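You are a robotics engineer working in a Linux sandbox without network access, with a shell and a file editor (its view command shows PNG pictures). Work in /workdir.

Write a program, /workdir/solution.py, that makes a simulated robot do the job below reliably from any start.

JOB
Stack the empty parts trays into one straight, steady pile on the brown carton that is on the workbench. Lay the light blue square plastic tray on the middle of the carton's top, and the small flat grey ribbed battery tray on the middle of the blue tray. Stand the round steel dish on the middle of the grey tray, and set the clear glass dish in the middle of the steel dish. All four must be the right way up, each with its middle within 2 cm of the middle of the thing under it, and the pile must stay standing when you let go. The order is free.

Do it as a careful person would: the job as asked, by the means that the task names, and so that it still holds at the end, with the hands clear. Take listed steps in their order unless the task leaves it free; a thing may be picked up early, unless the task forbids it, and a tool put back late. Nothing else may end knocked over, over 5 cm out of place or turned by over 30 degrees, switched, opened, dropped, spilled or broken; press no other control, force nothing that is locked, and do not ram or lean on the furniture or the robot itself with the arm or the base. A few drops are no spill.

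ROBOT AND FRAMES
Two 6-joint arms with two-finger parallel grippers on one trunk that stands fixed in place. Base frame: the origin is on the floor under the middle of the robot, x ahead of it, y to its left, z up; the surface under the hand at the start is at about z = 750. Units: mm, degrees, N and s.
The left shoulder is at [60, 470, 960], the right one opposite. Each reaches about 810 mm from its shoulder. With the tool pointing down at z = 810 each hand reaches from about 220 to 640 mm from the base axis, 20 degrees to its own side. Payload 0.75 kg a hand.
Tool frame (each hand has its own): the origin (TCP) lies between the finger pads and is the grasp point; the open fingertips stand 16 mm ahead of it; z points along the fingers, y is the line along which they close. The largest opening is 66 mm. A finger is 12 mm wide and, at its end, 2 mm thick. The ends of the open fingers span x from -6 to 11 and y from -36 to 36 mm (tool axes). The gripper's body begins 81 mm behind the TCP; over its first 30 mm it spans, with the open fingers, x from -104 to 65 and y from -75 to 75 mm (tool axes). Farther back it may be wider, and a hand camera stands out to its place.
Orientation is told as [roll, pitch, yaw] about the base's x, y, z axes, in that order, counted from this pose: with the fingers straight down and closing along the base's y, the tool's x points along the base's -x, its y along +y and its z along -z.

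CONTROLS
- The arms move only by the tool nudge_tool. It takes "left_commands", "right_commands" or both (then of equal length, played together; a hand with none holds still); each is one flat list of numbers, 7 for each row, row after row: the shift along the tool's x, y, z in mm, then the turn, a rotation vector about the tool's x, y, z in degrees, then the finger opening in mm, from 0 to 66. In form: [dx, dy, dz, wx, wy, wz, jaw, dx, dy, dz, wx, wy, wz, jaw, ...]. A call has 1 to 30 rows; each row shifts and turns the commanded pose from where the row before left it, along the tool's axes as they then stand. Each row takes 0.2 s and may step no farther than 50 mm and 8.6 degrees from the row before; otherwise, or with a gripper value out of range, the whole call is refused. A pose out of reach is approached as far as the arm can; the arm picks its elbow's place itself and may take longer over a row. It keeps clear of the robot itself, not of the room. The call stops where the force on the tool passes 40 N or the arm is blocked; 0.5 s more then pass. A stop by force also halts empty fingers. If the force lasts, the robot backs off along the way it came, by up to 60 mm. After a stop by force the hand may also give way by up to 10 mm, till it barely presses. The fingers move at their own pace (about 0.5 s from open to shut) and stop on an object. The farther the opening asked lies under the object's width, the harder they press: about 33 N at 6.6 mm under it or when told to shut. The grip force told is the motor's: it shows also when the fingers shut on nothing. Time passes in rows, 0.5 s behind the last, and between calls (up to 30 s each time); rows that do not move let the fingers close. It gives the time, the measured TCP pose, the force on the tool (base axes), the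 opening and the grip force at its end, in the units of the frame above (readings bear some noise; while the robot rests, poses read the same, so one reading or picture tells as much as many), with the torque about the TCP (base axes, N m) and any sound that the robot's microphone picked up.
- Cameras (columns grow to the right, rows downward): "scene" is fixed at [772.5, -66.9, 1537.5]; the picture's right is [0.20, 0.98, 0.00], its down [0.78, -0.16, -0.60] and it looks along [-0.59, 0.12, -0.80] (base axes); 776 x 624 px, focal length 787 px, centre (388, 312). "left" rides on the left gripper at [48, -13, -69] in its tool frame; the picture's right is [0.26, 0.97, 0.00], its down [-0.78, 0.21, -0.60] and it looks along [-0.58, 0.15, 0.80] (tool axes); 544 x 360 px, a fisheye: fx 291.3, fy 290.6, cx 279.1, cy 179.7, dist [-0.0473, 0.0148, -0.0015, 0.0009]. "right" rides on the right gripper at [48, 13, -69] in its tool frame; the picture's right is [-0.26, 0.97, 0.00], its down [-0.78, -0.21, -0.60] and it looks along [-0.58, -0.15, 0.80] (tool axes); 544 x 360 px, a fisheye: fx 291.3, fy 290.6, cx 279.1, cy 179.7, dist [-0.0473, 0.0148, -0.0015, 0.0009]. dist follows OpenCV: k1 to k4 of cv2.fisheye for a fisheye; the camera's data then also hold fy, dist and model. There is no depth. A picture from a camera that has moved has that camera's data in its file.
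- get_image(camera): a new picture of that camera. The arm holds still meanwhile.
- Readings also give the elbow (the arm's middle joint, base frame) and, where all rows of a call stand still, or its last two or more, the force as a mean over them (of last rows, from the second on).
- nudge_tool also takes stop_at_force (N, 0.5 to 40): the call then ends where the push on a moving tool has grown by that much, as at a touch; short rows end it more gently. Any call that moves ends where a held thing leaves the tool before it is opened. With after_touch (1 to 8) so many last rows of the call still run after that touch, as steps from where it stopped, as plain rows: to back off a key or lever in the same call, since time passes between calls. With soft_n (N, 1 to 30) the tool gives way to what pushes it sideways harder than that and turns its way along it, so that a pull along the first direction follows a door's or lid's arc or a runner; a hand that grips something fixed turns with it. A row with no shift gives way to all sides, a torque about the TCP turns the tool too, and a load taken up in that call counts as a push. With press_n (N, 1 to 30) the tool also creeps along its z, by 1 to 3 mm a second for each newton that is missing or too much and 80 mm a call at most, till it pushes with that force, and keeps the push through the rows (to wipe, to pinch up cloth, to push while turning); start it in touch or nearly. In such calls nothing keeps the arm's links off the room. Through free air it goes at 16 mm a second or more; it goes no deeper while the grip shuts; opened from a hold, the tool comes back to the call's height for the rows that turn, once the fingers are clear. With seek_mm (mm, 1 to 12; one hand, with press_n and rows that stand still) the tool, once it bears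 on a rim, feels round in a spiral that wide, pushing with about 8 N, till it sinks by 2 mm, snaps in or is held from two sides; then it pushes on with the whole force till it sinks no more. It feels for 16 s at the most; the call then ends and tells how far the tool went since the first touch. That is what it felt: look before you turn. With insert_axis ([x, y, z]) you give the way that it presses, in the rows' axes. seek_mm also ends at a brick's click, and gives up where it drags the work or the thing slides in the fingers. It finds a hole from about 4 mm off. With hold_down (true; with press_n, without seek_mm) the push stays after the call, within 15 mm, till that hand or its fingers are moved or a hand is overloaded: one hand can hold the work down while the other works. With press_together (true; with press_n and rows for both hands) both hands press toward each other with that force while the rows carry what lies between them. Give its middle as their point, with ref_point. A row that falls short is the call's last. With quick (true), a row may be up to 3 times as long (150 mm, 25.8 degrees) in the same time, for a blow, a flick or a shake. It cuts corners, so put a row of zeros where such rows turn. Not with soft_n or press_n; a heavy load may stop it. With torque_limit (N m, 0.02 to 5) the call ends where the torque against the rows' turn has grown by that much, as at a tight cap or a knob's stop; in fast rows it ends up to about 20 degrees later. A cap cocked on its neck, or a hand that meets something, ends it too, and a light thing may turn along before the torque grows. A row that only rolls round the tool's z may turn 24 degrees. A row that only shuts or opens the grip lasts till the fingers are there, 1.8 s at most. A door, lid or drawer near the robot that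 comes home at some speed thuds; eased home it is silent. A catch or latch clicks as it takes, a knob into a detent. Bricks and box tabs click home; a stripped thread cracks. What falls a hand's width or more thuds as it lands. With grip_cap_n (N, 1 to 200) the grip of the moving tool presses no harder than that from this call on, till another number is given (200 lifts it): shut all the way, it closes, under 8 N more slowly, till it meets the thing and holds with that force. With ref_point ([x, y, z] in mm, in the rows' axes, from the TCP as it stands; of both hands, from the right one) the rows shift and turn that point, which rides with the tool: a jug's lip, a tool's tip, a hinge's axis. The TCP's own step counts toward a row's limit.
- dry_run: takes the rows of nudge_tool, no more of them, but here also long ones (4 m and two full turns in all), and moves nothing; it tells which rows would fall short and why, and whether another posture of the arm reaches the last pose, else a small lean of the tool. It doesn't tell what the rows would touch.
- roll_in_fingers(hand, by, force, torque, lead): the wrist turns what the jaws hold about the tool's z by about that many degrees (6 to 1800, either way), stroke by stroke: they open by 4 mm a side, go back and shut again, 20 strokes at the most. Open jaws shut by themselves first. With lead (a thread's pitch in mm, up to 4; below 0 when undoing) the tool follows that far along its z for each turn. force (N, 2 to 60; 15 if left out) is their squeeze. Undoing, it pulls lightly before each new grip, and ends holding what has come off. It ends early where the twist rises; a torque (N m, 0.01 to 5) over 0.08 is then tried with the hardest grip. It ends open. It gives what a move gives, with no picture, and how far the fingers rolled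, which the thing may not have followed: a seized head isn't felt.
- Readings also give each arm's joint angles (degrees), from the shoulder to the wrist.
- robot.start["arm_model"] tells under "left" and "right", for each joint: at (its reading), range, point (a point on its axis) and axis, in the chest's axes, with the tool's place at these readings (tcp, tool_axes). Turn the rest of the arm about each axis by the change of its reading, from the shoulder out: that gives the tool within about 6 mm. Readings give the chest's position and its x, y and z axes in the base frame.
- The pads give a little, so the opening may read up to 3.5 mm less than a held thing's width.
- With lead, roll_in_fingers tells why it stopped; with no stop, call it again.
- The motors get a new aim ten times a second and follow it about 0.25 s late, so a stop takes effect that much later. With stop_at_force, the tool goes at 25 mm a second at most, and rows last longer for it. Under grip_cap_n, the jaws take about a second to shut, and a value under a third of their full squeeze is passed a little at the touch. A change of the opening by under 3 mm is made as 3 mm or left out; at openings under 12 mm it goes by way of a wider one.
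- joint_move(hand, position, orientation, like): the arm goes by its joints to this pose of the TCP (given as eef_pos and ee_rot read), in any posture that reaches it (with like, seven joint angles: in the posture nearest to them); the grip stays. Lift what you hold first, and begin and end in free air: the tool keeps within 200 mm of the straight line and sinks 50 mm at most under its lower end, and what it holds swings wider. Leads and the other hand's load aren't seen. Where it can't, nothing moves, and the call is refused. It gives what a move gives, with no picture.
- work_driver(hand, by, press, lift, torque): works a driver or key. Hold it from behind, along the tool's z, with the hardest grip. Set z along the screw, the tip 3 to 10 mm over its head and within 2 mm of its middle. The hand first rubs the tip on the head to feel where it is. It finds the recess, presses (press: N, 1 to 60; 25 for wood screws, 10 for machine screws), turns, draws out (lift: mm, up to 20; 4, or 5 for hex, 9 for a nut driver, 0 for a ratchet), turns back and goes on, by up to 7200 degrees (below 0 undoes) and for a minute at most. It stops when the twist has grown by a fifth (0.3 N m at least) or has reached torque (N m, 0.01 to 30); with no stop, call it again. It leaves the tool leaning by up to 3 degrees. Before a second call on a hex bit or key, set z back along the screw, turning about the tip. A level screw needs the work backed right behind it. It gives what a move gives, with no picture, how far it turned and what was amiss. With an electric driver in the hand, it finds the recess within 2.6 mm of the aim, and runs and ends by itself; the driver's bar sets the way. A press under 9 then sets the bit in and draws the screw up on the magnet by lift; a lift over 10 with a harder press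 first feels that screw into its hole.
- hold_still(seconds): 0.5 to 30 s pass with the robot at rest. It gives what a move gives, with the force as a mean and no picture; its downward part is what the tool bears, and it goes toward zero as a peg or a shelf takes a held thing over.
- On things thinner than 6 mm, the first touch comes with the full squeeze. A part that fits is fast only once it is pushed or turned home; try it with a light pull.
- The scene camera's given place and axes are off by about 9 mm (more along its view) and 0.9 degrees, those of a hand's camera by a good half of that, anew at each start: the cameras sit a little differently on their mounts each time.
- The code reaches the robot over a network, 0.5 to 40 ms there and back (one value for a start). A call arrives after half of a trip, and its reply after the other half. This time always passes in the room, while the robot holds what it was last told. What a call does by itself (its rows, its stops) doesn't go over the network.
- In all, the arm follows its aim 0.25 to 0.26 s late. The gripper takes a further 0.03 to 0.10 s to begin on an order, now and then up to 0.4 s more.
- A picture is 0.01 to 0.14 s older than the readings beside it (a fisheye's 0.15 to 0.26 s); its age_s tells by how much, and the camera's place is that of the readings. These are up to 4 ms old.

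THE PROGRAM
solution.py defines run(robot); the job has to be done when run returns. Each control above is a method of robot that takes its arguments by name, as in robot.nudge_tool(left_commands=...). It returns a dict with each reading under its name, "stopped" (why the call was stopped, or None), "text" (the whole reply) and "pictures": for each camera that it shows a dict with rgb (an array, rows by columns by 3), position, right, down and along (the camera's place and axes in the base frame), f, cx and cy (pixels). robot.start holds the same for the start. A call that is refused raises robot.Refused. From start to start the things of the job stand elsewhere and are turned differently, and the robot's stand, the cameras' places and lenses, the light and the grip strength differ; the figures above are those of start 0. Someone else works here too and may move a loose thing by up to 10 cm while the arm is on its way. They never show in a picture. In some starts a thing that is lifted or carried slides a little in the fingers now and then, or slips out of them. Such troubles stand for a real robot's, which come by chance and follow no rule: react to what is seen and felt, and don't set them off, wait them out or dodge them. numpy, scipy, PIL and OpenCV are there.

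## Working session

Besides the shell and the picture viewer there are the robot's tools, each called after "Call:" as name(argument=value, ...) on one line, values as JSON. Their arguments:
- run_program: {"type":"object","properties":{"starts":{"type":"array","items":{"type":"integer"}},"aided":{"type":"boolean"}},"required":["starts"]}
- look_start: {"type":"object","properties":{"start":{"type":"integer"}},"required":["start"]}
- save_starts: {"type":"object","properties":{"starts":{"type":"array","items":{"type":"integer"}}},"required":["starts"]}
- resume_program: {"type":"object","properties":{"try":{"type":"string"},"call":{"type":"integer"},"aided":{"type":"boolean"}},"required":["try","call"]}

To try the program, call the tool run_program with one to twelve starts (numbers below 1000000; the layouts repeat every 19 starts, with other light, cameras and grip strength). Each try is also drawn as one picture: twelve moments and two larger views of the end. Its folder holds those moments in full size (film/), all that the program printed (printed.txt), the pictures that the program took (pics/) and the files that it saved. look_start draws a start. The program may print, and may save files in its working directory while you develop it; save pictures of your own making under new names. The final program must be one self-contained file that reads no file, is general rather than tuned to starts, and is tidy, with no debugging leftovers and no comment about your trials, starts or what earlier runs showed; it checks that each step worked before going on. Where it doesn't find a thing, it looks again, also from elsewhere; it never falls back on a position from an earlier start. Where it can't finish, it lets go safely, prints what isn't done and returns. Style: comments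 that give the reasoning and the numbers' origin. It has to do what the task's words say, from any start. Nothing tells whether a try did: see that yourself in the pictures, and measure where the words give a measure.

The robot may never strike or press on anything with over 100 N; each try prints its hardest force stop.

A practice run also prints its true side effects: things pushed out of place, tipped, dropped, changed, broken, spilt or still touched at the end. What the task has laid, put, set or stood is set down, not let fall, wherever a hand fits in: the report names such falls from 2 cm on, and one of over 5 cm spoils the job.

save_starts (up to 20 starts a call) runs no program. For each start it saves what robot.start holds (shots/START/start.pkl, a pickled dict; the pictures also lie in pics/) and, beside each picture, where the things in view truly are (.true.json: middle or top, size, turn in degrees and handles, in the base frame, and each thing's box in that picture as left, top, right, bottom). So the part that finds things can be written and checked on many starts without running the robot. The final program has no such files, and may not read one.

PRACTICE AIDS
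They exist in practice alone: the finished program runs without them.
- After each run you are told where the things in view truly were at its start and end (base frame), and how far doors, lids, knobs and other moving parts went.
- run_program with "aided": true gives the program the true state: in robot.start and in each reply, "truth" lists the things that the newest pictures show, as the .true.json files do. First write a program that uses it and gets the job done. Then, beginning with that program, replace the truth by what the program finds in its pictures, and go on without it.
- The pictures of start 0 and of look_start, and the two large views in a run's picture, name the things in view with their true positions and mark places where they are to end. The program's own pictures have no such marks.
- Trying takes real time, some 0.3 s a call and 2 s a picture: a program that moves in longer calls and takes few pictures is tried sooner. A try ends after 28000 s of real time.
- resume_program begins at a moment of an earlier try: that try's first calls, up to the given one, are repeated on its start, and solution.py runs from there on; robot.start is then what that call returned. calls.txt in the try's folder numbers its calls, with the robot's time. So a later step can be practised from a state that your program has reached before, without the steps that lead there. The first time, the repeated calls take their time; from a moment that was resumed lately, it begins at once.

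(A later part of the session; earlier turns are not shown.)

```bash
cd /workdir && cat src/60_job.py
```

```text
# ---------------------------------------------------------------------------------------------------------------------
# The job

TRIES = 10                  # for each layer: room for several mishaps, a search, and a detour over a free spot
ON_PILE = BENCH + 45        # higher than the reel, lower than the carton
PINCH = level(3.5, 0, 12)   # where the pads bear, in the tool frame; a held thing slides and turns about this


def convinces(thing, found, z, second_look):
    """Whether a fit in a close view, on a support of height z, is surely the thing.

    The carton, and a tray that lies flat on the pile, are partly hidden or have little contrast. For all else the
    bar is higher, since a loop of cord, a circuit board or the other dish's rim can score 0.6.
    """
    if thing is CARTON or (not thing.round and z > ON_PILE and found.pose.tilt < 10):
        return found.score > (0.48 if second_look else 0.6)
    return found.score > 0.65


class Hold:
    """A thing in the fingers. taken (as it was gripped or last slid) and pose (as last seen) are in the tool frame."""

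    def __init__(self, arm, thing, origin, taken, way_out):
        self.arm, self.thing, self.origin, self.way_out = arm, thing, origin, way_out
        self.taken = self.pose = taken
        self.score = 0.7
        self.view = None

    def is_empty(self):
        """Whether the jaws have run on, because the thing has slipped out."""
        return self.arm.opening < self.thing.grip.width[0]


class Job:
    def __init__(self, robot):
        self.robot = robot
        self.arms = [Arm(robot, side) for side in ('left', 'right')]
        self.either = dict.fromkeys(self.arms, 0)
        self.where = {}             # thing -> pose where it was last seen or left
        self.pile = [CARTON]        # the layers that are in place
        self.handled = set()        # these are no longer where they stood at the start
        self.astray = {}            # thing -> where it slipped out or was left on the pile; it may lie askew near there
        self.lost = set()           # these have to be searched for
        self.failed = []            # plans for the present layer that have not worked out
        self.in_vain = []           # places at which the hand has reached for the present layer without getting it
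        self.scene_shift = None     # how far the scene camera is off from the hands' cameras
        self.held = None
        self.tries = dict.fromkeys(ORDER, 0)

    def layers(self):
        """The pile, and whatever lies on it or leans against it that has yet to be put right."""
        def on_pile(thing):
            pose = self.where[thing]
            return pose.p[2] > ON_PILE or (pose.tilt > 3 and self.touches_carton(thing, pose))

        loose = [thing for thing in ORDER[len(self.pile):] if not (self.held and thing is self.held.thing)]
        return self.pile + [thing for thing in loose if thing in self.where and on_pile(thing)]

    def touches_carton(self, thing, pose):
        return CARTON.gap(self.where[CARTON], thing.body(pose)).min() < 5

    # Moving about.

    def skyline(self):
        """The highest top on the bench; at least that of the blue tray on its reel, seen or not."""
        tops = [thing.body(pose)[:, 2].max() for thing, pose in self.where.items()
                if not (self.held and thing is self.held.thing)]
        return max([BENCH + REEL.height + BLUE.height] + tops)

    def travel(self, arm, pose, jaw=None):
        """Up, across and down, 30 mm over everything: the arm may sag by 10 mm and what it holds may droop."""
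        hang = arm.tool.p[2] - self.held.thing.body(arm.tool @ self.held.pose)[:, 2].min() if self.held else 20
        height = max(self.skyline() + hang + 30, min(arm.tool.p[2], pose.p[2]))
        speed = 110 if self.held else 200
        if arm.tool.beside(pose) > 25 or np.abs(pose.minus(arm.tool)[3:]).max() > 15:
            if arm.tool.p[2] < height - 5:
                arm.move(arm.tool.raised(height - arm.tool.p[2]), speed=80, within=8)
            if pose.p[2] < height - 5:
                arm.move(pose.raised(height - pose.p[2]), jaw, speed)
                speed = 80
        arm.move(pose, jaw, speed)

    def park(self, arm):
        """To its own side, out of the way of the other arm and of the scene camera.

        A camera that stands beside the bench looks right across that place, so on its side the arm swings outward.
        """
        pose = Pose(DOWN, [310, 400 * arm.sign, 960])
        x, y, _ = self.robot.start['pictures']['scene']['position']
        if arm.shoulder[0] < x < 700 and y * arm.sign > 450:
            pose = Pose(turn([0, 0, 50 * arm.sign]) @ DOWN, [190, 640 * arm.sign, 980])
        if arm.tool.beside(pose) > 30 and not (self.held and self.held.arm is arm):
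            self.travel(arm, pose, 66)

    def look_at(self, arm, point, distance, swing=0):
        self.park(next(other for other in self.arms if other is not arm))
        self.travel(arm, look_pose(arm, np.array(point, float), distance, swing), 66)
        return arm.look()

    def arm_near(self, y):
        return self.arms[int(y < 0)]

    # Finding things.

    def scene(self):
        picture = self.robot.get_image(camera='scene')['pictures']['scene']
        view = View(picture, camera_of(picture).moved((0, 0, 0) if self.scene_shift is None else self.scene_shift))
        view.wood = view.bench_tint()
        return view

    def sightings(self, view, thing):
        """(fit, height of its support) for everything in the picture that may be this thing, best first."""
        places = [Place(BENCH), Place(BENCH + REEL.height)] if thing is BLUE else [Place(BENCH)]
        if thing in self.astray:    # on the pile, on a neighbour, or leaning on one; they are 25 to 50 mm high
            places += [Place(self.where[layer].p[2] + layer.seat, near(self.where[layer], layer.radius),
                             WOOD if layer is CARTON else PILE, True) for layer in self.pile]
            places += [Place(BENCH + height, near(self.astray[thing], 110), UNKNOWN, True) for height in (14, 32)]
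        # The pile hides part of the carton, but its blue tray is easy to spot and tells where the carton is.
        load = {layer: self.where[CARTON].inv() @ self.where[layer] for layer in self.layers()[1:] if thing is CARTON}
        bodies = [layer.body(pose) for layer, pose in load.items()]
        found, last = [], self.where.get(thing)
        for place in places:
            z = place.z
            guesses = list(likely_poses(view, thing, z, place.region))
            if last and abs(last.p[2] - z) < (12 if place.askew else 4):
                # Near its last place, also allow for the camera being 15 mm higher or lower than it is thought.
                guesses.append(last)
                guesses += [at for off in (-15, 0, 15) for at in likely_poses(view, thing, z + off, near(last, 60), 2)]
            if BLUE in load:
                guesses += [pose @ load[BLUE].inv() for pose in likely_poses(view, BLUE, z + CARTON.height)]
            found += [(candidate, z) for candidate in search(view, thing, place, guesses, bodies)]
        # What the hand has twice reached for in vain may be something else that only looks like the thing.
        found = [pair for pair in found if thing in self.pile
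                 or sum(pair[0].pose.beside(place) < 40 for place in self.in_vain) < 2]
        return sorted(found, key=lambda pair: 0.004 * abs(pair[0].pose.p[2] - pair[1]) - quality(pair[0]))

    def note(self, thing, pose):
        """Keeps the pose; of the yaws that look alike it takes the one nearest to the yaw so far."""
        before = self.where.get(thing, pose)
        turned = before.yaw - pose.yaw
        pose = pose @ level(0, 0, 0, wrap(turned) - (0 if thing.round else wrap(turned, 180)))
        if thing is CARTON:
            self.shift_pile(pose @ before.inv())
        if thing is BLUE and thing not in self.handled and pose.p[2] > BENCH + 30:
            self.where[REEL] = level(*pose.p[:2], BENCH)
        self.where[thing] = pose

    def shift_pile(self, shift, lowest=0):
        for layer in self.where.keys() & self.layers()[lowest:]:
            self.where[layer] = shift @ self.where[layer]

    def survey(self, view, thing):
        """Notes roughly where the thing is; False unless the picture leaves little doubt."""
        for found, z in self.sightings(view, thing)[:1]:
            self.note(thing, level(*found.pose.p[:2], z, found.pose.yaw))
            return found.score > 0.58
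        return False

    def search_views(self):
        """The scene camera with both arms out of its way, then the hands' cameras over the bench, middle first."""
        for arm in self.arms:
            self.park(arm)
        yield self.scene()
        for ys in ((0, 150, 300), (-150, -300), (450,), (-450,)):
            for x, y in itertools.product((320, 480), ys):
                yield self.look_at(self.arm_near(y), (x, y, BENCH), 320)

    def find(self, thing):
        """Searches till a likely place is borne out from close by. From afar, a weak score is worth a look."""
        checked = []
        for i, view in enumerate(self.search_views()):
            for found, z in self.sightings(view, thing):
                if found.score > (0.5 if i else 0.35) and all(found.pose.beside(other) > 40 for other in checked):
                    checked.append(found.pose)
                    self.note(thing, level(*found.pose.p[:2], z, found.pose.yaw))
                    if self.inspect(self.arm_near(found.pose.p[1]), thing):
                        return True
        self.lost.add(thing)
        self.in_vain = []           # since it is nowhere else, those places deserve another try
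        return False

    def settle(self, arm, view, thing, found, z, yaw=None):
        """Notes the thing's pose from a close view. What is known to stand level also corrects the arm's readings."""
        if thing in self.astray:
            self.note(thing, found.pose if found.pose.tilt > 3 else level(*found.pose.p, found.pose.yaw))
        elif thing is GLASS:    # its rim is too faint to learn from
            self.note(thing, level(*found.pose.p[:2], z))
        else:
            self.note(thing, arm.learn_level(view, found, z, yaw))

    def inspect(self, arm, thing, swing=0):
        """Measures the thing with the hand's camera from close by; returns that view, or None if it is not there.

        If it does not show, the hand looks once more from farther off and from another side. If it shows far from
        the middle of the picture, or the camera turns out to be tilted, it is looked at afresh.
        """
        missed = False
        self.lost.add(thing)
        for looks in range(1, 6):
            before = self.where[thing]
            top = before.p + [0, 0, thing.height]
            view = self.look_at(arm, top, 150 + 1.25 * thing.radius + 80 * missed, swing + 25 * missed)
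            sure = [(found, z) for found, z in self.sightings(view, thing) if convinces(thing, found, z, missed)]
            if not sure and missed:
                return None
            missed = not sure
            if missed:
                continue
            found, z = sure[0]
            # Of a thing that has stayed in place, the yaw is known too, and shows how the hand is truly turned.
            turned = wrap(before.yaw - found.pose.yaw, 180)
            untouched = not thing.round and abs(turned) < 10 and found.pose.beside(before) < 45
            self.settle(arm, view, thing, found, z, found.pose.yaw + turned if untouched else None)
            step = (self.where[thing].p - before.p) * [1, 1, 0]
            if self.scene_shift is None and thing is CARTON and np.linalg.norm(step) < 50:
                self.scene_shift = step
                for other in set(self.where) - {thing} - self.handled:
                    self.where[other] = self.where[other].moved(step)
            if np.linalg.norm(step) < 45 and (found.pose.tilt < 3 or looks > 1):
                self.lost.remove(thing)
                return view
        return None

    def inspect_pile(self, arm):
        """Measures every layer that shows. Unless the top one sits well from one of two sides, it is to be redone."""
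        layers = self.layers()
        for swing in (0, -25):
            view = self.inspect(arm, CARTON, swing) or self.find(CARTON) and self.inspect(arm, CARTON, swing)
            if not view:
                raise Trouble('the pile cannot be checked, as the carton is not seen')
            for i, layer in enumerate(self.pile[1:], 1):
                rest = view.without(*(upper.body(self.where[upper]) for upper in layers[i + 1:]))
                pose, tilt = self.where[layer], 4 if layer is GLASS else 0.9
                found = track(rest, layer, believe(pose, (4, 4, 2, tilt, tilt, 3)), PILE, around(pose, 6))
                # Of a covered grey tray only the corners show, which is too little to go by.
                top, plain = layer is layers[-1], found.score > 0.6 and found.seen > 0.35 and layer is not GREY
                if self.sits_well(layer, found) if top else plain:
                    self.shift_pile(level(*found.pose.p[:2], pose.p[2], found.pose.yaw) @ pose.inv(), i)
                    if top:
                        return
            if layers != self.pile or self.pile == [CARTON]:
                return
        top = self.pile.pop()
        raise Trouble(f'the {top} does not sit well on the {top.under}')

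    def sits_well(self, thing, found):
        """Within half of the 20 mm allowed, at its height, and level; the glass may lean a little in the steel's flare.

        Since each new grip is a risk too, 16 mm will do from the third try on.
        """
        under = self.where[thing.under]
        slack = 1 if self.tries[thing] < 3 else 1.6
        off, high = found.pose.beside(under), found.pose.p[2] - under.p[2] - thing.under.seat
        return (found.score > 0.45 and off < 10 * slack and abs(high) < 5 * slack
                and found.pose.tilt < (8 if thing is GLASS else 4.5) * slack)

    # Planning.

    def seat_goals(self, thing):
        """The thing's seats with their costs. The blue tray's yaw fixes that of the grey one, so it also bears the
        cost of bringing that; and it had best lie square with the carton, as every sixth seat does."""
        goals = seats(thing, self.where[thing.under])
        if thing is not BLUE or GREY not in self.where:
            return [(goal, 0) for goal in goals]
        onward = [best_plan(self.either, GREY, self.where[GREY], [(seat, 0) for seat in seats(GREY, goal)], self.where)
                  for goal in goals[:12]]   # the other twelve look the same
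        return [(goal, min(onward[i % 12].cost, 9) + 1.5 * (i % 6 > 0)) for i, goal in enumerate(goals)]

    def free_spots(self, thing, near):
        """Places on the bench with room for the thing and a finger, nearest first."""
        view = self.scene()
< truncated lines 272-317 >
..., within=1.5)
            view, pose = arm.look(), self.where[thing]
            tilt = 3 if thing in self.astray else 0.5 if thing is GLASS else 1.5
            found = track(view, thing, believe(pose, (7, 7, 3, tilt, tilt, 3)), ground, around(pose, 8))
            if found.score < least or spread(found.weight) > 3 or found.pose.beside(pose) > 22:
                raise Trouble(f'the {thing} is no longer under the hand')
            self.settle(arm, view, thing, found, pose.p[2])
            if gap == 5 and arm.tool.beside(above(gap)) < 3:
                break
        # The aim lies 1.5 mm deep, because friction lets the arm stop short by about that much.
        goal = above(-grip.depth - 1.5)
        arm.move(goal, speed=30, touching=True)
        if arm.tool.p[2] > goal.p[2] + 4 + grip.depth / 3:
            raise Trouble(f'the fingers did not get down beside the wall of the {thing}')
        arm.set_jaw(grip.shut)
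        self.handled.add(thing)
        # The jaws centre the thing between them, but how deep they have it is as it came out.
        taken = plan.grasp.inv()
        taken.p[2] = (arm.tool.inv() @ self.where[thing]).p[2]
        self.held = Hold(arm, thing, self.where[thing], taken, plan.grasp.R.T @ plan.way_out)
        if not grip.width[0] < arm.opening < grip.width[1]:
            self.let_go(self.held.origin.p[2])
            raise Trouble(f'the fingers shut to {arm.opening:.1f} mm, which is not the {thing}')
        arm.move(arm.tool.raised(22), speed=40, within=8)
        self.confirm_hold()
        self.in_vain = []

    def check_hold(self, ground=UNKNOWN):
        """Measures how the thing sits in the fingers now, and keeps the view; False if it is not seen there.

        It is taken to sit as it was gripped unless the picture clearly fits better if it has slid, which it can do
        along the pads (x and z) and about the line of closing (y). A poor fit may come from its moving just then,
        so the hand waits and looks again, and is content with less each time.
        """
        held = self.held
        for least in (held.score - 0.15, 0.55, 0.45):
            if held.is_empty():
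                break
            view, tool = held.arm.look(), held.arm.tool
            pinch, taken = tool @ PINCH, tool @ held.taken
            firm = track(view, held.thing, believe(taken, (2.5, 0.7, 1.5, 2, 1.5, 1), pinch), ground, [])
            slides = [pinch @ level(0, 0, 0).moved((x, 0, z, 0, angle, 0)) @ PINCH.inv() @ held.taken
                      for x, z, angle in itertools.product((-6, 0, 6), (0, 5), (-12, 0, 12))]
            slid = track(view, held.thing, believe(taken, (5, 1, 4, 4, 6, 2), pinch), ground,
                         slides if firm.score < held.score - 0.08 else [firm.pose])
            found = slid if slid.score > firm.score + 0.06 else firm
            if found.score > least:
                held.pose, held.score = tool.inv() @ found.pose, max(found.score, 0.7)
                held.taken = held.pose if found is slid else held.taken
                held.view = view
                return True
            held.arm.set_jaw(held.thing.grip.shut)
        return False

    def confirm_hold(self):
        if not self.check_hold():
            raise Trouble(f'the {self.held.thing} is not seen in the fingers')

    def over(self, goal, height):
        """The tool's pose that has the held thing level at that height over its goal."""
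        return goal.raised(height) @ self.held.pose.inv()

    def choose_goal(self, goals):
        """The goal that is most comfortable with the present grasp, and whether it is in reach (else the first)."""
        arm, thing = self.held.arm, self.held.thing
        costs = [grasp_cost(arm, thing, goal, self.held.pose.inv(), self.where) + extra
                 if easy_way(arm, arm.tool, self.over(goal, 0)) else np.inf for goal, extra in goals]
        return goals[np.argmin(costs)][0], min(costs) < np.inf

    # Setting down.

    def marks(self):
        """The layers by which the pile is sighted, each with the last view less whatever covers that layer."""
        held = self.held
        for mark in {BLUE: [CARTON], GLASS: [BLUE, STEEL]}.get(held.thing, [BLUE, CARTON]):
            covers = [layer.body(self.where[layer]) for layer in self.pile[self.pile.index(mark) + 1:]]
            if mark is not STEEL:   # that is seen through the glass
                covers.append(held.thing.body(held.arm.tool @ held.pose))
            yield mark, held.view.without(*covers)

    def sight_pile(self, weight):
        """Corrects the pile's place by a new picture; returns the new weight, or None if the picture disagrees.

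        The pictures on the way down add up, since one alone may show the pile's edges in only one direction.
        Between them the readings drift by about a millimetre.
        """
        self.confirm_hold()
        fixed = False
        for mark, view in self.marks():
            if mark is CARTON and fixed:
                break
            before = self.where[mark]
            belief = Belief(before, loosened(weight, (1.2, 1.2, 1, 0.3, 0.3, 0.5)))
            found = track(view, mark, belief, PILE, around(before, 7))
            if found.seen > 0.08 and found.score > mark.sure:
                self.shift_pile(level(*found.pose.p[:2], before.p[2], found.pose.yaw) @ before.inv())
                weight, fixed = found.weight, spread(found.weight) < 2
            elif found.seen > 0.08 and not fixed:
                return None
        return weight

    def vantage(self, goal, poor):
        """A tool pose 50 mm over the goal, but so far aside that the held thing leaves the pile's edges in view.

        It keeps away from the poor poses, from which the pile did not show: there the hand's shadow may lie on it.
        """
        arm, thing = self.held.arm, self.held.thing
        mark = CARTON if thing is BLUE else BLUE
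        blind = self.held.view.without(thing.body(self.held.view.camera @ arm.mount.inv() @ self.held.pose))

        def shown(pile):
            """The share of the edges in view that runs in the direction in which there are fewest."""
            along = mark.top[blind.free(blind.project(pile(mark.top[:, :3]))), 3:5]
            return np.linalg.eigvalsh(along.T @ along)[0] / len(mark.top)

        def worth(offset):
            """Half a side in each direction is enough, even if the pile is 10 mm off; then near and easy is best."""
            tool = self.over(goal.moved(offset), 50)
            blind.camera = tool @ arm.mount
            least = min(shown(pile) for pile in around(self.where[mark], 10))
            return (min(least, 0.12) - np.linalg.norm(offset) / 2000 - min(strain(arm, tool), 20) / 200
                    - 0.05 * sum(tool.beside(other) < 45 for other in poor))

        offsets = [(r * np.cos(a), r * np.sin(a), 0) for r in (0, 25, 50, 75) for a in np.radians(range(0, 360, 30))
                   if goal.p[0] + r * np.cos(a) - thing.radius > PLATFORM_FRONT + 15]
        return self.over(goal.moved(max(offsets, key=worth, default=(0, 0, 0))), 50)

    def line_up(self, seat, weight, confirmed):
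        """Brings the held thing to 6 mm over the rim below it; False if a picture on the way shows the pile elsewhere.

        seat is in the carton's frame. Once the pile has twice been sighted in the same place (confirmed), a poor
        picture from close over it is put down to the hand's shadow.
        """
        arm, thing = self.held.arm, self.held.thing
        rim = thing.under.height - thing.under.seat
        for gap in (25, 6, 6, 6, 6):
            close = gap == 6
            arm.move(self.over(self.where[CARTON] @ seat, rim + gap), speed=40 if close else 60,
                     within=1.5 if close else 4)
            sighted = self.sight_pile(weight)
            if sighted is None and not confirmed:
                return False
            weight = weight if sighted is None else sighted
            # What has to go in between walls has 6 mm of room at the least; a third of that is used.
            error = (arm.tool @ self.held.pose).minus(self.where[CARTON] @ seat)
            if close and np.hypot(*error[:2]) < (2 if rim else 3) and np.abs(error[3:]).max() < 3:
                break
        return True

    def lower(self, goal):
        """Lowers the held thing till it stands; returns how far above the goal it has come to rest.

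        The force reading is too coarse to feel that, but the arm stays behind its aim. The arm is soft (0.7 N a
        millimetre), so even the deepest aim presses with only some newtons.
        """
        arm = self.held.arm
        for depth in (3, 6, 9):
            aim = self.over(goal, -depth)
            arm.move(aim, speed=30, touching=True)
            if arm.tool.p[2] > aim.p[2] + 2.5:
                break
        self.check_hold(PILE if goal.p[2] > ON_PILE else UNKNOWN)
        return (arm.tool @ self.held.pose).p[2] - goal.p[2]

    def let_go(self, z):
        """Opens just enough, and draws the fingers out along the wall."""
        arm, thing, way_out = self.held.arm, self.held.thing, self.held.way_out
        pose = arm.tool @ self.held.pose
        if z > ON_PILE:
            self.astray[thing] = pose
        arm.relax()
        arm.set_jaw(arm.opening + thing.grip.release)
        self.where[thing], self.held = level(*pose.p[:2], z, pose.yaw), None
        arm.move(arm.tool.moved(arm.tool.R @ way_out * (thing.grip.depth + 20)), speed=40)

    def stack(self, goal):
        """Sets the held thing on the pile, which may have been moved since it was last seen."""
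        arm, thing = self.held.arm, self.held.thing
        seat, last_seen, poor = self.where[CARTON].inv() @ goal, None, []
        for _ in range(5):
            before = self.where[CARTON]
            self.travel(arm, self.vantage(before @ seat, poor))
            weight = self.sight_pile(believe(before, (7, 7, 2, 1, 1, 2)).weight)
            if weight is None or spread(weight) > 4 or self.where[CARTON].beside(before) > 22:
                # It is not there: go back the way that the thing came, so that the scene camera can see the pile.
                poor.append(arm.tool)
                self.note(CARTON, before)
                self.travel(arm, self.over(self.held.origin, self.skyline() + 50 - self.held.origin.p[2]))
                if not self.survey(self.scene(), CARTON):
                    self.note(CARTON, before)
                    raise Trouble('the pile is not seen')
                goal, in_reach = self.choose_goal(self.seat_goals(thing))
                if not in_reach:
                    raise Trouble(f'the pile is out of reach as the {thing} is held')
                seat = self.where[CARTON].inv() @ goal
                continue
            confirmed, last_seen = last_seen and self.where[CARTON].beside(last_seen) < 4, self.where[CARTON]
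            if self.line_up(seat, weight, confirmed):
                # Heights are seen to about 3 mm. A grey tray caught on the blue one's wall is only 5.5 mm too high.
                goal = self.where[CARTON] @ seat
                if -6 < self.lower(goal) < (4 if thing is GREY else 6.5):
                    self.let_go(goal.p[2])
                    self.pile.append(thing)
                    return
        raise Trouble(f'the {thing} does not go down onto its seat')

    def set_aside(self, goal):
        """Sets the held thing down at goal, or on the bench if the support that was there has gone."""
        self.travel(self.held.arm, self.over(goal, 20))
        self.check_hold()
        if self.lower(goal) < -6:
            goal = level(*goal.p[:2], BENCH, goal.yaw)
            self.lower(goal)
        self.let_go(goal.p[2])

    def free_hand(self):
        """What a hand still holds goes back where it came from, or to a free spot if that is no place for it."""
        if not self.held:
            return
        thing, origin = self.held.thing, self.held.origin
        if self.held.is_empty():
            self.astray[thing], self.held = self.held.arm.tool @ self.held.pose, None
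            self.lost.add(thing)
            return
        goals = [(origin, 100)]     # so costly that any free spot in reach comes first
        if thing in self.astray or self.touches_carton(thing, origin):
            goals += [(level(*spot, yaw), 0) for spot in itertools.islice(self.free_spots(thing, origin.p[:2]), 6)
                      for yaw in range(0, 360, 30)]
        self.set_aside(self.choose_goal(goals)[0])

    # The whole.

    def add(self, thing):
        """One try at the next layer, from whatever state the last one has left."""
        self.tries[thing] += 1
        self.free_hand()
        for missing in [other for other in ORDER if other in self.lost]:
            if not self.find(missing) and missing in (CARTON, thing):
                raise Trouble(f'the {missing} is nowhere to be seen')
        # The arm that carries has to see both the pile and the thing itself, since each arm has its own errors. If
        # the close look speaks clearly for the other arm, that takes over, once.
        arm = self.plan(thing, self.either).arm or self.arm_near(self.where[thing].p[1])
        for loyalty in (1.5, np.inf):
            self.inspect_pile(arm)
            if not self.inspect(arm, thing):
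                raise Trouble(f'the {thing} is not where it was last seen')
            plan = self.plan(thing, {other: 0 if other is arm else loyalty for other in self.arms})
            if plan.arm is None:
                raise Trouble(f'neither arm can take the {thing} to the pile')
            if plan.arm is arm:
                break
            arm = plan.arm
        self.failed.append(plan)    # till it has worked
        self.pick(plan, thing)
        if plan.goal.p[2] < ON_PILE:
            self.set_aside(plan.goal)
        else:
            self.stack(plan.goal)
            self.inspect_pile(arm)
        self.failed = []

    def attempt(self, step, *arguments):
        try:
            step(*arguments)
        except (Trouble, self.robot.Refused) as trouble:
            print(f'Trouble: {trouble}.')

    def run(self):
        for arm in self.arms:
            self.attempt(self.park, arm)
        view = self.scene()
        self.lost = {thing for thing in ORDER if not self.survey(view, thing)}
        while len(self.pile) < len(ORDER) and self.tries[ORDER[len(self.pile)]] < TRIES:
            self.attempt(self.add, ORDER[len(self.pile)])
        for _ in range(3):          # nothing is held by now, unless the last try has failed
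            self.attempt(self.free_hand)
        for arm in self.arms:
            self.attempt(self.park, arm)
        for thing in ORDER[1:]:
            if thing not in self.pile or self.where[thing].beside(self.where[thing.under]) > 20:
                print(f'Not done: the {thing} is not on the middle of the {thing.under}.')


def run(robot):
    Job(robot).run()
```

```bash
cd /workdir && sed -n 268,322p src/60_job.py && cat src/10_geometry.py src/40_arm.py
```

```text
    def free_spots(self, thing, near):
        """Places on the bench with room for the thing and a finger, nearest first."""
        view = self.scene()
        spots = [np.array([x, y, BENCH]) for x in range(250, 560, 20) for y in range(-400, 401, 20)]
        taken = []
        for spot in sorted(spots, key=lambda spot: np.linalg.norm(spot[:2] - near)):
            if (all(np.linalg.norm(spot - other) > 50 for other in taken)
                    and all(other.gap(at.raised(BENCH - at.p[2]), [spot])[0] > thing.radius + 25
                            for other, at in self.where.items() if other is not thing)
                    and is_bare(view, spot, thing.radius + 15)):
                taken.append(spot)
                yield spot

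    def plan(self, thing, arms):
        """Straight to the pile, unless that takes both a stretched arm and a steep lean (together a cost of 6.5).

        Then it may be better to go by way of a free spot in front of the robot, where either arm can take over.
        """
        start, goals = self.where[thing], self.seat_goals(thing)
        direct = best_plan(arms, thing, start, goals, self.where, self.failed)
        if direct.cost - min(extra for _, extra in goals) < 6.5:
            return direct
        stops = []
        for spot in itertools.islice(self.free_spots(thing, (330, 0)), 4):
            for yaw in range(0, 180, 180 if thing.round else 30):
                onward = best_plan(self.either, thing, level(*spot, yaw), goals, self.where).cost
                if onward < direct.cost - 2:
                    stops += [(level(*spot, yaw + more), onward) for more in range(0, 360, 30 if thing.round else 180)]
        detour = best_plan(arms, thing, start, stops, self.where, self.failed)
        return detour if detour.cost < direct.cost + 2 else direct

    # Taking and holding.

    def pick(self, plan, thing):
        """Steers the fingertips by sight to 5 mm over the wall, goes down astride it, pinches it and lifts."""
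        arm, grip = plan.arm, thing.grip
        ground = PILE if self.where[thing].p[2] > ON_PILE else UNKNOWN if thing in self.astray else WOOD
        # If a try at this very place has failed before, the thing has not been moved; it only shows poorly here.
        least = Thing.sure if any(self.where[thing].beside(place) < 10 for place in self.in_vain) else thing.sure
        self.in_vain.append(self.where[thing])     # till it has worked

        def above(gap):
            pose = self.where[thing]
            return (pose @ plan.grasp).moved(pose.R @ plan.way_out * (grip.depth + gap))

        self.travel(arm, above(18), grip.opening)
        for gap in (18, 5, 5, 5):
            if gap < 18:
                arm.move(above(gap), speed=40, within=1.5)
            view, pose = arm.look(), self.where[thing]
            tilt = 3 if thing in self.astray else 0.5 if thing is GLASS else 1.5
            found = track(view, thing, believe(pose, (7, 7, 3, tilt, tilt, 3)), ground, around(pose, 8))
            if found.score < least or spread(found.weight) > 3 or found.pose.beside(pose) > 22:
                raise Trouble(f'the {thing} is no longer under the hand')
"""Stacks the blue tray, the grey tray, the steel dish and the glass dish on the carton.

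The arms' readings are off by millimetres and degrees, the scene camera by centimetres, and there is no depth.
So every thing is measured by fitting its known edges to a picture, and what decides is always seen in one
picture of the hand's camera: first the thing beside the fingers, then the held thing over the pile. Errors of
the readings shift both alike and drop out.

For each layer, from the bottom up: look at the pile and at the thing, choose arm and grasp, pinch a wall (the
things are all wider than the jaws open), look how it sits in the fingers, line it up, lower it till it stands,
let go, and look whether it sits well. A step that fails raises Trouble; the hand is then freed and the layer is
begun again from what the cameras show.

Units are mm and degrees. Poses are in the base frame unless a comment says otherwise.
"""
import copy
import itertools
from collections import namedtuple

import cv2
import numpy as np
from scipy.spatial.transform import Rotation

BENCH = 750.0                       # height of the bench top
DOWN = np.diag([-1.0, 1.0, -1.0])   # the tool's axes at roll = pitch = yaw = 0


class Trouble(Exception):
    """A step did not work out; the message says what was seen or felt."""


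# ---------------------------------------------------------------------------------------------------------------------
# Poses

def turn(vector):
    return Rotation.from_rotvec(vector, degrees=True).as_matrix()


def turn_of(R):
    return Rotation.from_matrix(R).as_rotvec(degrees=True)


def wrap(angle, period=360):
    return (angle + period / 2) % period - period / 2


class Pose:
    """A frame with axes R and origin p. Calling it maps points out of the frame."""

    def __init__(self, R, p):
        self.R, self.p = np.array(R, float), np.array(p, float)

    def __matmul__(self, other):
        return Pose(self.R @ other.R, self.R @ other.p + self.p)

    def __call__(self, points):
        return np.asarray(points) @ self.R.T + self.p

    def inv(self):
        # Not the transpose: with that, rounding errors would double each time that one pose corrects another.
        R = np.linalg.inv(self.R)
        return Pose(R, -R @ self.p)

    def moved(self, step):
        """Shifted by step[:3] and turned about its own origin by step[3:], in outer axes."""
        return Pose(turn(step[3:]) @ self.R if len(step) > 3 else self.R, self.p + step[:3])

    def raised(self, height):
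        return self.moved([0, 0, height])

    def minus(self, other):
        """The step that moves the other pose onto this one."""
        return np.r_[self.p - other.p, turn_of(self.R @ other.R.T)]

    def beside(self, other):
        """The horizontal distance."""
        return np.linalg.norm(self.p[:2] - other.p[:2])

    @property
    def yaw(self):
        return np.degrees(np.arctan2(self.R[1, 0] - self.R[0, 1], self.R[0, 0] + self.R[1, 1]))

    @property
    def tilt(self):
        return np.degrees(np.arccos(np.clip(self.R[2, 2], -1, 1)))


def level(x, y, z, yaw=0):
    return Pose(turn([0, 0, yaw]), [x, y, z])


# ---------------------------------------------------------------------------------------------------------------------
# An arm

# Corners of one finger in the tool frame with the jaws shut, as measured in the hand camera's picture, and of the
# gripper's body and camera as the robot's description gives them.
TIP_NEAR, TIP_FAR, TIP_BACK = (8.5, 0, 15.3), (-1.4, 0, 15.3), (8.5, 1.7, 15.3)
BACK_EDGE, FAR_EDGE = (14.3, 14.8, -14), (-15.4, 3.9, -24)
FINGER_WEDGE = [TIP_NEAR, TIP_FAR, TIP_BACK, BACK_EDGE, FAR_EDGE, (18, 25, -34), (16, 2, -34), (-28, 6, -60)]
FINGER_ROOT = [(x, y, z) for x, z in ((22, -31), (29, -40), (28, -56), (0, -60)) for y in (1, 14, 27)]
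HAND_BODY = ([(x, y, -81) for x in (-35, 35) for y in (-75, -40, 0, 40, 75)]
             + [(x, y, -81) for x in (-104, 65) for y in (-30, 30)] + [(48, 0, -60), (40, 0, -140)])

# Shoulder to wrist with the elbow still bent by 40 degrees. On a straighter arm the joints' friction alone reads as
# the 40 N that stop a move.
REACH = 578


def on_finger(points, opening, side):
    return (np.array(points, float) + [0, opening / 2, 0]) * [1, side, 1]


class Arm:
    """Keeps three things apart: the commanded pose, the joints as they are read (q), and the tool as it truly is."""

    JOINTS = [0, 1, 3, 4, 5, 6]     # of the seven that are told, the third never moves
    # Aim minus reading at which each joint comes to rest after a move to smaller, and to larger, angles: friction,
    # and at the shoulder the arm's weight. These are measured means; each arm refines them as it moves.
    LAG = np.array([[-0.2, -1.8, -0.4, 0.05, -0.35, -0.3], [0.1, 0.65, 0.5, 0.35, 0.2, 0.1]])

    def __init__(self, robot, side):
        self.robot, self.side = robot, side
        self.sign = 1 if side == 'left' else -1
        model = robot.start['arm_model'][side]
        chest = Pose(np.transpose(robot.start['chest axes']), robot.start['chest position'])
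        self.home = np.array(model['at'])[self.JOINTS]
        self.points = chest(np.array(model['point'])[self.JOINTS])
        self.axes = np.array(model['axis'])[self.JOINTS] @ chest.R.T
        self.axes /= np.linalg.norm(self.axes, axis=1, keepdims=True)
        self.home_tool = chest @ Pose(Rotation.from_matrix(np.transpose(model['tool_axes'])).as_matrix(), model['tcp'])
        self.shoulder = self.points[1]
        self.links = np.linalg.norm(np.diff([*self.points[[1, 2, 4]], self.home_tool.p], axis=0), axis=1)
        self.lag = self.LAG.copy()
        # True minus read angles: some degrees, most of it in the wrist, yet only about 6 mm at the fingertips.
        self.bias = np.zeros(6)
        J = self.forward(self.home)[1]
        self.bias_cov = np.linalg.inv(np.diag(np.array([1.5, 1.5, 1.5, 3, 2, 3.5]) ** -2) + J[:3].T @ J[:3] / 6 ** 2)
        self.read(robot.start)
        self.command = self.forward(self.q)[0]
        self.jaw = 66
        self.mount = self.find_mount(robot.start['pictures'][side])
        self.wood = np.zeros(3)
        self.wood = self.view(robot.start['pictures'][side]).bench_tint()

    def forward(self, q):
        """The tool's pose at these joint angles, and its Jacobian."""
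        so_far, points, axes = Pose(np.eye(3), np.zeros(3)), [], []
        for point, axis, angle in zip(self.points, self.axes, q - self.home):
            points.append(so_far(point))
            axes.append(so_far.R @ axis)
            R = turn(axis * angle)
            so_far = so_far @ Pose(R, point - R @ point)
        tool = so_far @ self.home_tool
        return tool, np.hstack([np.radians(np.cross(axes, tool.p - points)), axes]).T

    def inverse(self, pose, q):
        """The joint angles for the pose, in the posture of q."""
        for _ in range(40):
            tool, J = self.forward(q)
            error = pose.minus(tool)
            if np.abs(error).max() < 0.01:
                break
            step = np.linalg.solve(J.T @ J + 0.01 * np.eye(6), J.T @ error)
            q = q + step * min(1, 15 / np.abs(step).max())
        return q

    def wrist(self, tool):
        """The wrist's centre as seen from the shoulder."""
        return tool.p - self.links[2] * tool.R[:, 2] - self.shoulder

    def azimuth(self, point):
        return np.degrees(np.arctan2(*(point - self.shoulder)[1::-1]))

    def posture(self, tool):
        """Distance from shoulder to wrist, and the forearm's roll, the wrist's bend and the hand's spin."""
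        wrist = self.wrist(tool)
        distance = np.linalg.norm(wrist)
        upper, fore, _ = self.links
        droop = np.arccos(np.clip((fore ** 2 + distance ** 2 - upper ** 2) / (2 * fore * distance), -1, 1))
        forearm = Rotation.from_euler('ZY', [np.arctan2(wrist[1], wrist[0]), droop - np.arcsin(wrist[2] / distance)])
        hand = Rotation.from_matrix(tool.R[:, ::-1] * [1, 1, -1])
        return (distance, *(forearm.inv() * hand).as_euler('XYX', degrees=True))

    def within_reach(self, tool, reach):
        wrist = self.wrist(tool)
        return tool.moved(wrist * min(0, reach / np.linalg.norm(wrist) - 1))

    def read(self, reply):
        # The angles are told to a tenth of a degree, a millimetre at the tool, so they are refined from its pose.
        R = Rotation.from_euler('xyz', reply[self.side + '_ee_rot'], degrees=True).as_matrix() @ DOWN
        joints = np.array(reply[self.side + '_joint angles'])[self.JOINTS]
        self.q = self.inverse(Pose(R, reply[self.side + '_eef_pos']), joints)
        self.opening = reply[self.side + '_width']

    @property
    def tool(self):
        return self.forward(self.q + self.bias)[0]

    def send(self, pose, jaw=None, speed=120, rest=1):
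        """Takes the commanded pose straight to pose, in rows of 0.2 s and at most 6 degrees, then rests some rows."""
        self.jaw = self.jaw if jaw is None else jaw
        shift, spin = pose.p - self.command.p, turn_of(self.command.R.T @ pose.R)
        n = int(max(1, np.ceil(np.linalg.norm(shift) / (0.2 * speed)), np.ceil(np.linalg.norm(spin) / 6)))
        rows = [[*(self.command.R @ turn(spin * i / n)).T @ shift / n, *spin / n, self.jaw] for i in range(n)]
        rows += [[0] * 6 + [self.jaw]] * rest
        for i in range(0, len(rows), 30):
            flat = [float(v) for row in rows[i:i + 30] for v in row]
            reply = self.robot.nudge_tool(**{self.side + '_commands': flat})
            self.read(reply)
            if reply['stopped']:
                self.command = self.forward(self.q)[0]
                raise Trouble(f"the {self.side} arm's move ended early ({reply['stopped']})")
        self.command = pose

    def move(self, pose, jaw=None, speed=120, within=None, touching=False):
        """Brings the true tool to pose, correcting up to four times if it has to come within some mm of it.

        Each joint is aimed beyond its goal by its lag for the way it has to go. If it fell short, its aim is moved
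        on by what is missing; if it is nearly there (about 0.5 mm at the tool), it is left alone. A move that may
        end in a touch says nothing about the lag, and its push is kept.
        """
        pose = self.within_reach(pose, REACH + 10)
        goal = self.inverse(pose, self.q + self.bias) - self.bias
        aim, joints, way = self.inverse(self.command, self.q), np.arange(6), np.full(6, -1)
        for _ in range(5 if within else 1):
            start, error, before = self.q, goal - self.q, way
            way = (error > 0).astype(int)
            fresh = np.where(way == before, aim + error, goal + self.lag[way, joints])
            aim = np.where(np.abs(error) > [0.04, 0.05, 0.08, 0.15, 0.15, 0.3], fresh, aim)
            self.send(self.forward(aim)[0], jaw, speed)
            if not touching:
                # Only joints that really ran are learnt from. The bounds keep an unforeseen touch from being
                # taken for friction, and the aim from winding up against it.
                lag = np.clip(aim - self.q, self.LAG[way, joints] - 0.9, self.LAG[way, joints] + 0.9)
                self.lag[way, joints] += 0.5 * (lag - self.lag[way, joints]) * (np.abs(self.q - start) > 0.8)
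                aim = self.q + np.clip(aim - self.q, self.LAG[0] - 1.3, self.LAG[1] + 1.3)
                self.command = self.forward(aim)[0]
            if within and np.linalg.norm(self.tool.p - pose.p) < within:
                break

    def set_jaw(self, jaw):
        """Waits a second, since the fingers may begin 0.5 s late and need 0.5 s."""
        self.send(self.command, jaw, rest=4)

    def relax(self):
        """Takes the spring load out of the joints by commanding the very pose that they have."""
        self.send(self.forward(self.q)[0], speed=40)

    def view(self, picture):
        tool = self.tool
        fingers = [tool(on_finger(part, self.opening, s)) for part in (FINGER_WEDGE, FINGER_ROOT) for s in (1, -1)]
        return View(picture, tool @ self.mount, self.wood).without(*fingers)

    def look(self):
        return self.view(self.robot.get_image(camera=self.side)['pictures'][self.side])

    def find_mount(self, picture):
        """The camera's true pose in the tool frame, from where the open fingers show in its picture.

        The told place is off by about 5 mm along each axis, so the fits begin out to three times that.
        """
        lines = (TIP_BACK, BACK_EDGE), (TIP_NEAR, TIP_FAR), (TIP_FAR, FAR_EDGE)
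        edges = np.vstack([segment(*on_finger(line, self.opening, s), step=1.5) for line in lines for s in (1, -1)])
        told = self.tool.inv() @ camera_of(picture)
        view, belief = View(picture, told), believe(level(0, 0, 0), (9, 9, 9, 0.4, 0.4, 0.4))
        fits = [fit(view, lambda eye: edges, 0.3, belief, level(*start), (24, 12, 6, 3, 2))
                for start in itertools.product((-15, -5, 5, 15), repeat=3)]
        return max(fits, key=lambda found: found.score).pose.inv() @ told

    def learn_level(self, view, found, z, yaw=None):
        """Corrects the bias by a thing that is known to stand level at height z (and turned by yaw, if given).

        This is a Kalman step; a measurement that is far off is trusted less. Returns the thing's corrected pose.
        """
        tool, J = self.forward(self.q + self.bias)
        n = 3 if yaw is None else 4
        H = np.vstack([J[2] + np.radians(np.cross(J[3:].T, found.pose.p - tool.p))[:, 2], J[3:]])[:n]
        error = level(*found.pose.p[:2], z, found.pose.yaw if yaw is None else yaw).minus(found.pose)[2:2 + n]
        cov = self.bias_cov + 0.15 ** 2 * np.eye(6)     # the bias drifts with posture and load
        noise = (np.linalg.inv(found.weight)[2:, 2:] + np.diag([1.5, 0.5, 0.5, 1.5]) ** 2)[:n, :n]
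        noise *= max(1, error @ np.linalg.solve(H @ cov @ H.T + noise, error) / 12)
        gain = cov @ H.T @ np.linalg.inv(H @ cov @ H.T + noise)
        self.bias = self.bias + gain @ error
        self.bias_cov = cov - gain @ H @ cov
        view.camera = self.tool @ self.mount
        pose = self.tool @ tool.inv() @ found.pose
        return level(*pose.p[:2], z, pose.yaw)
```

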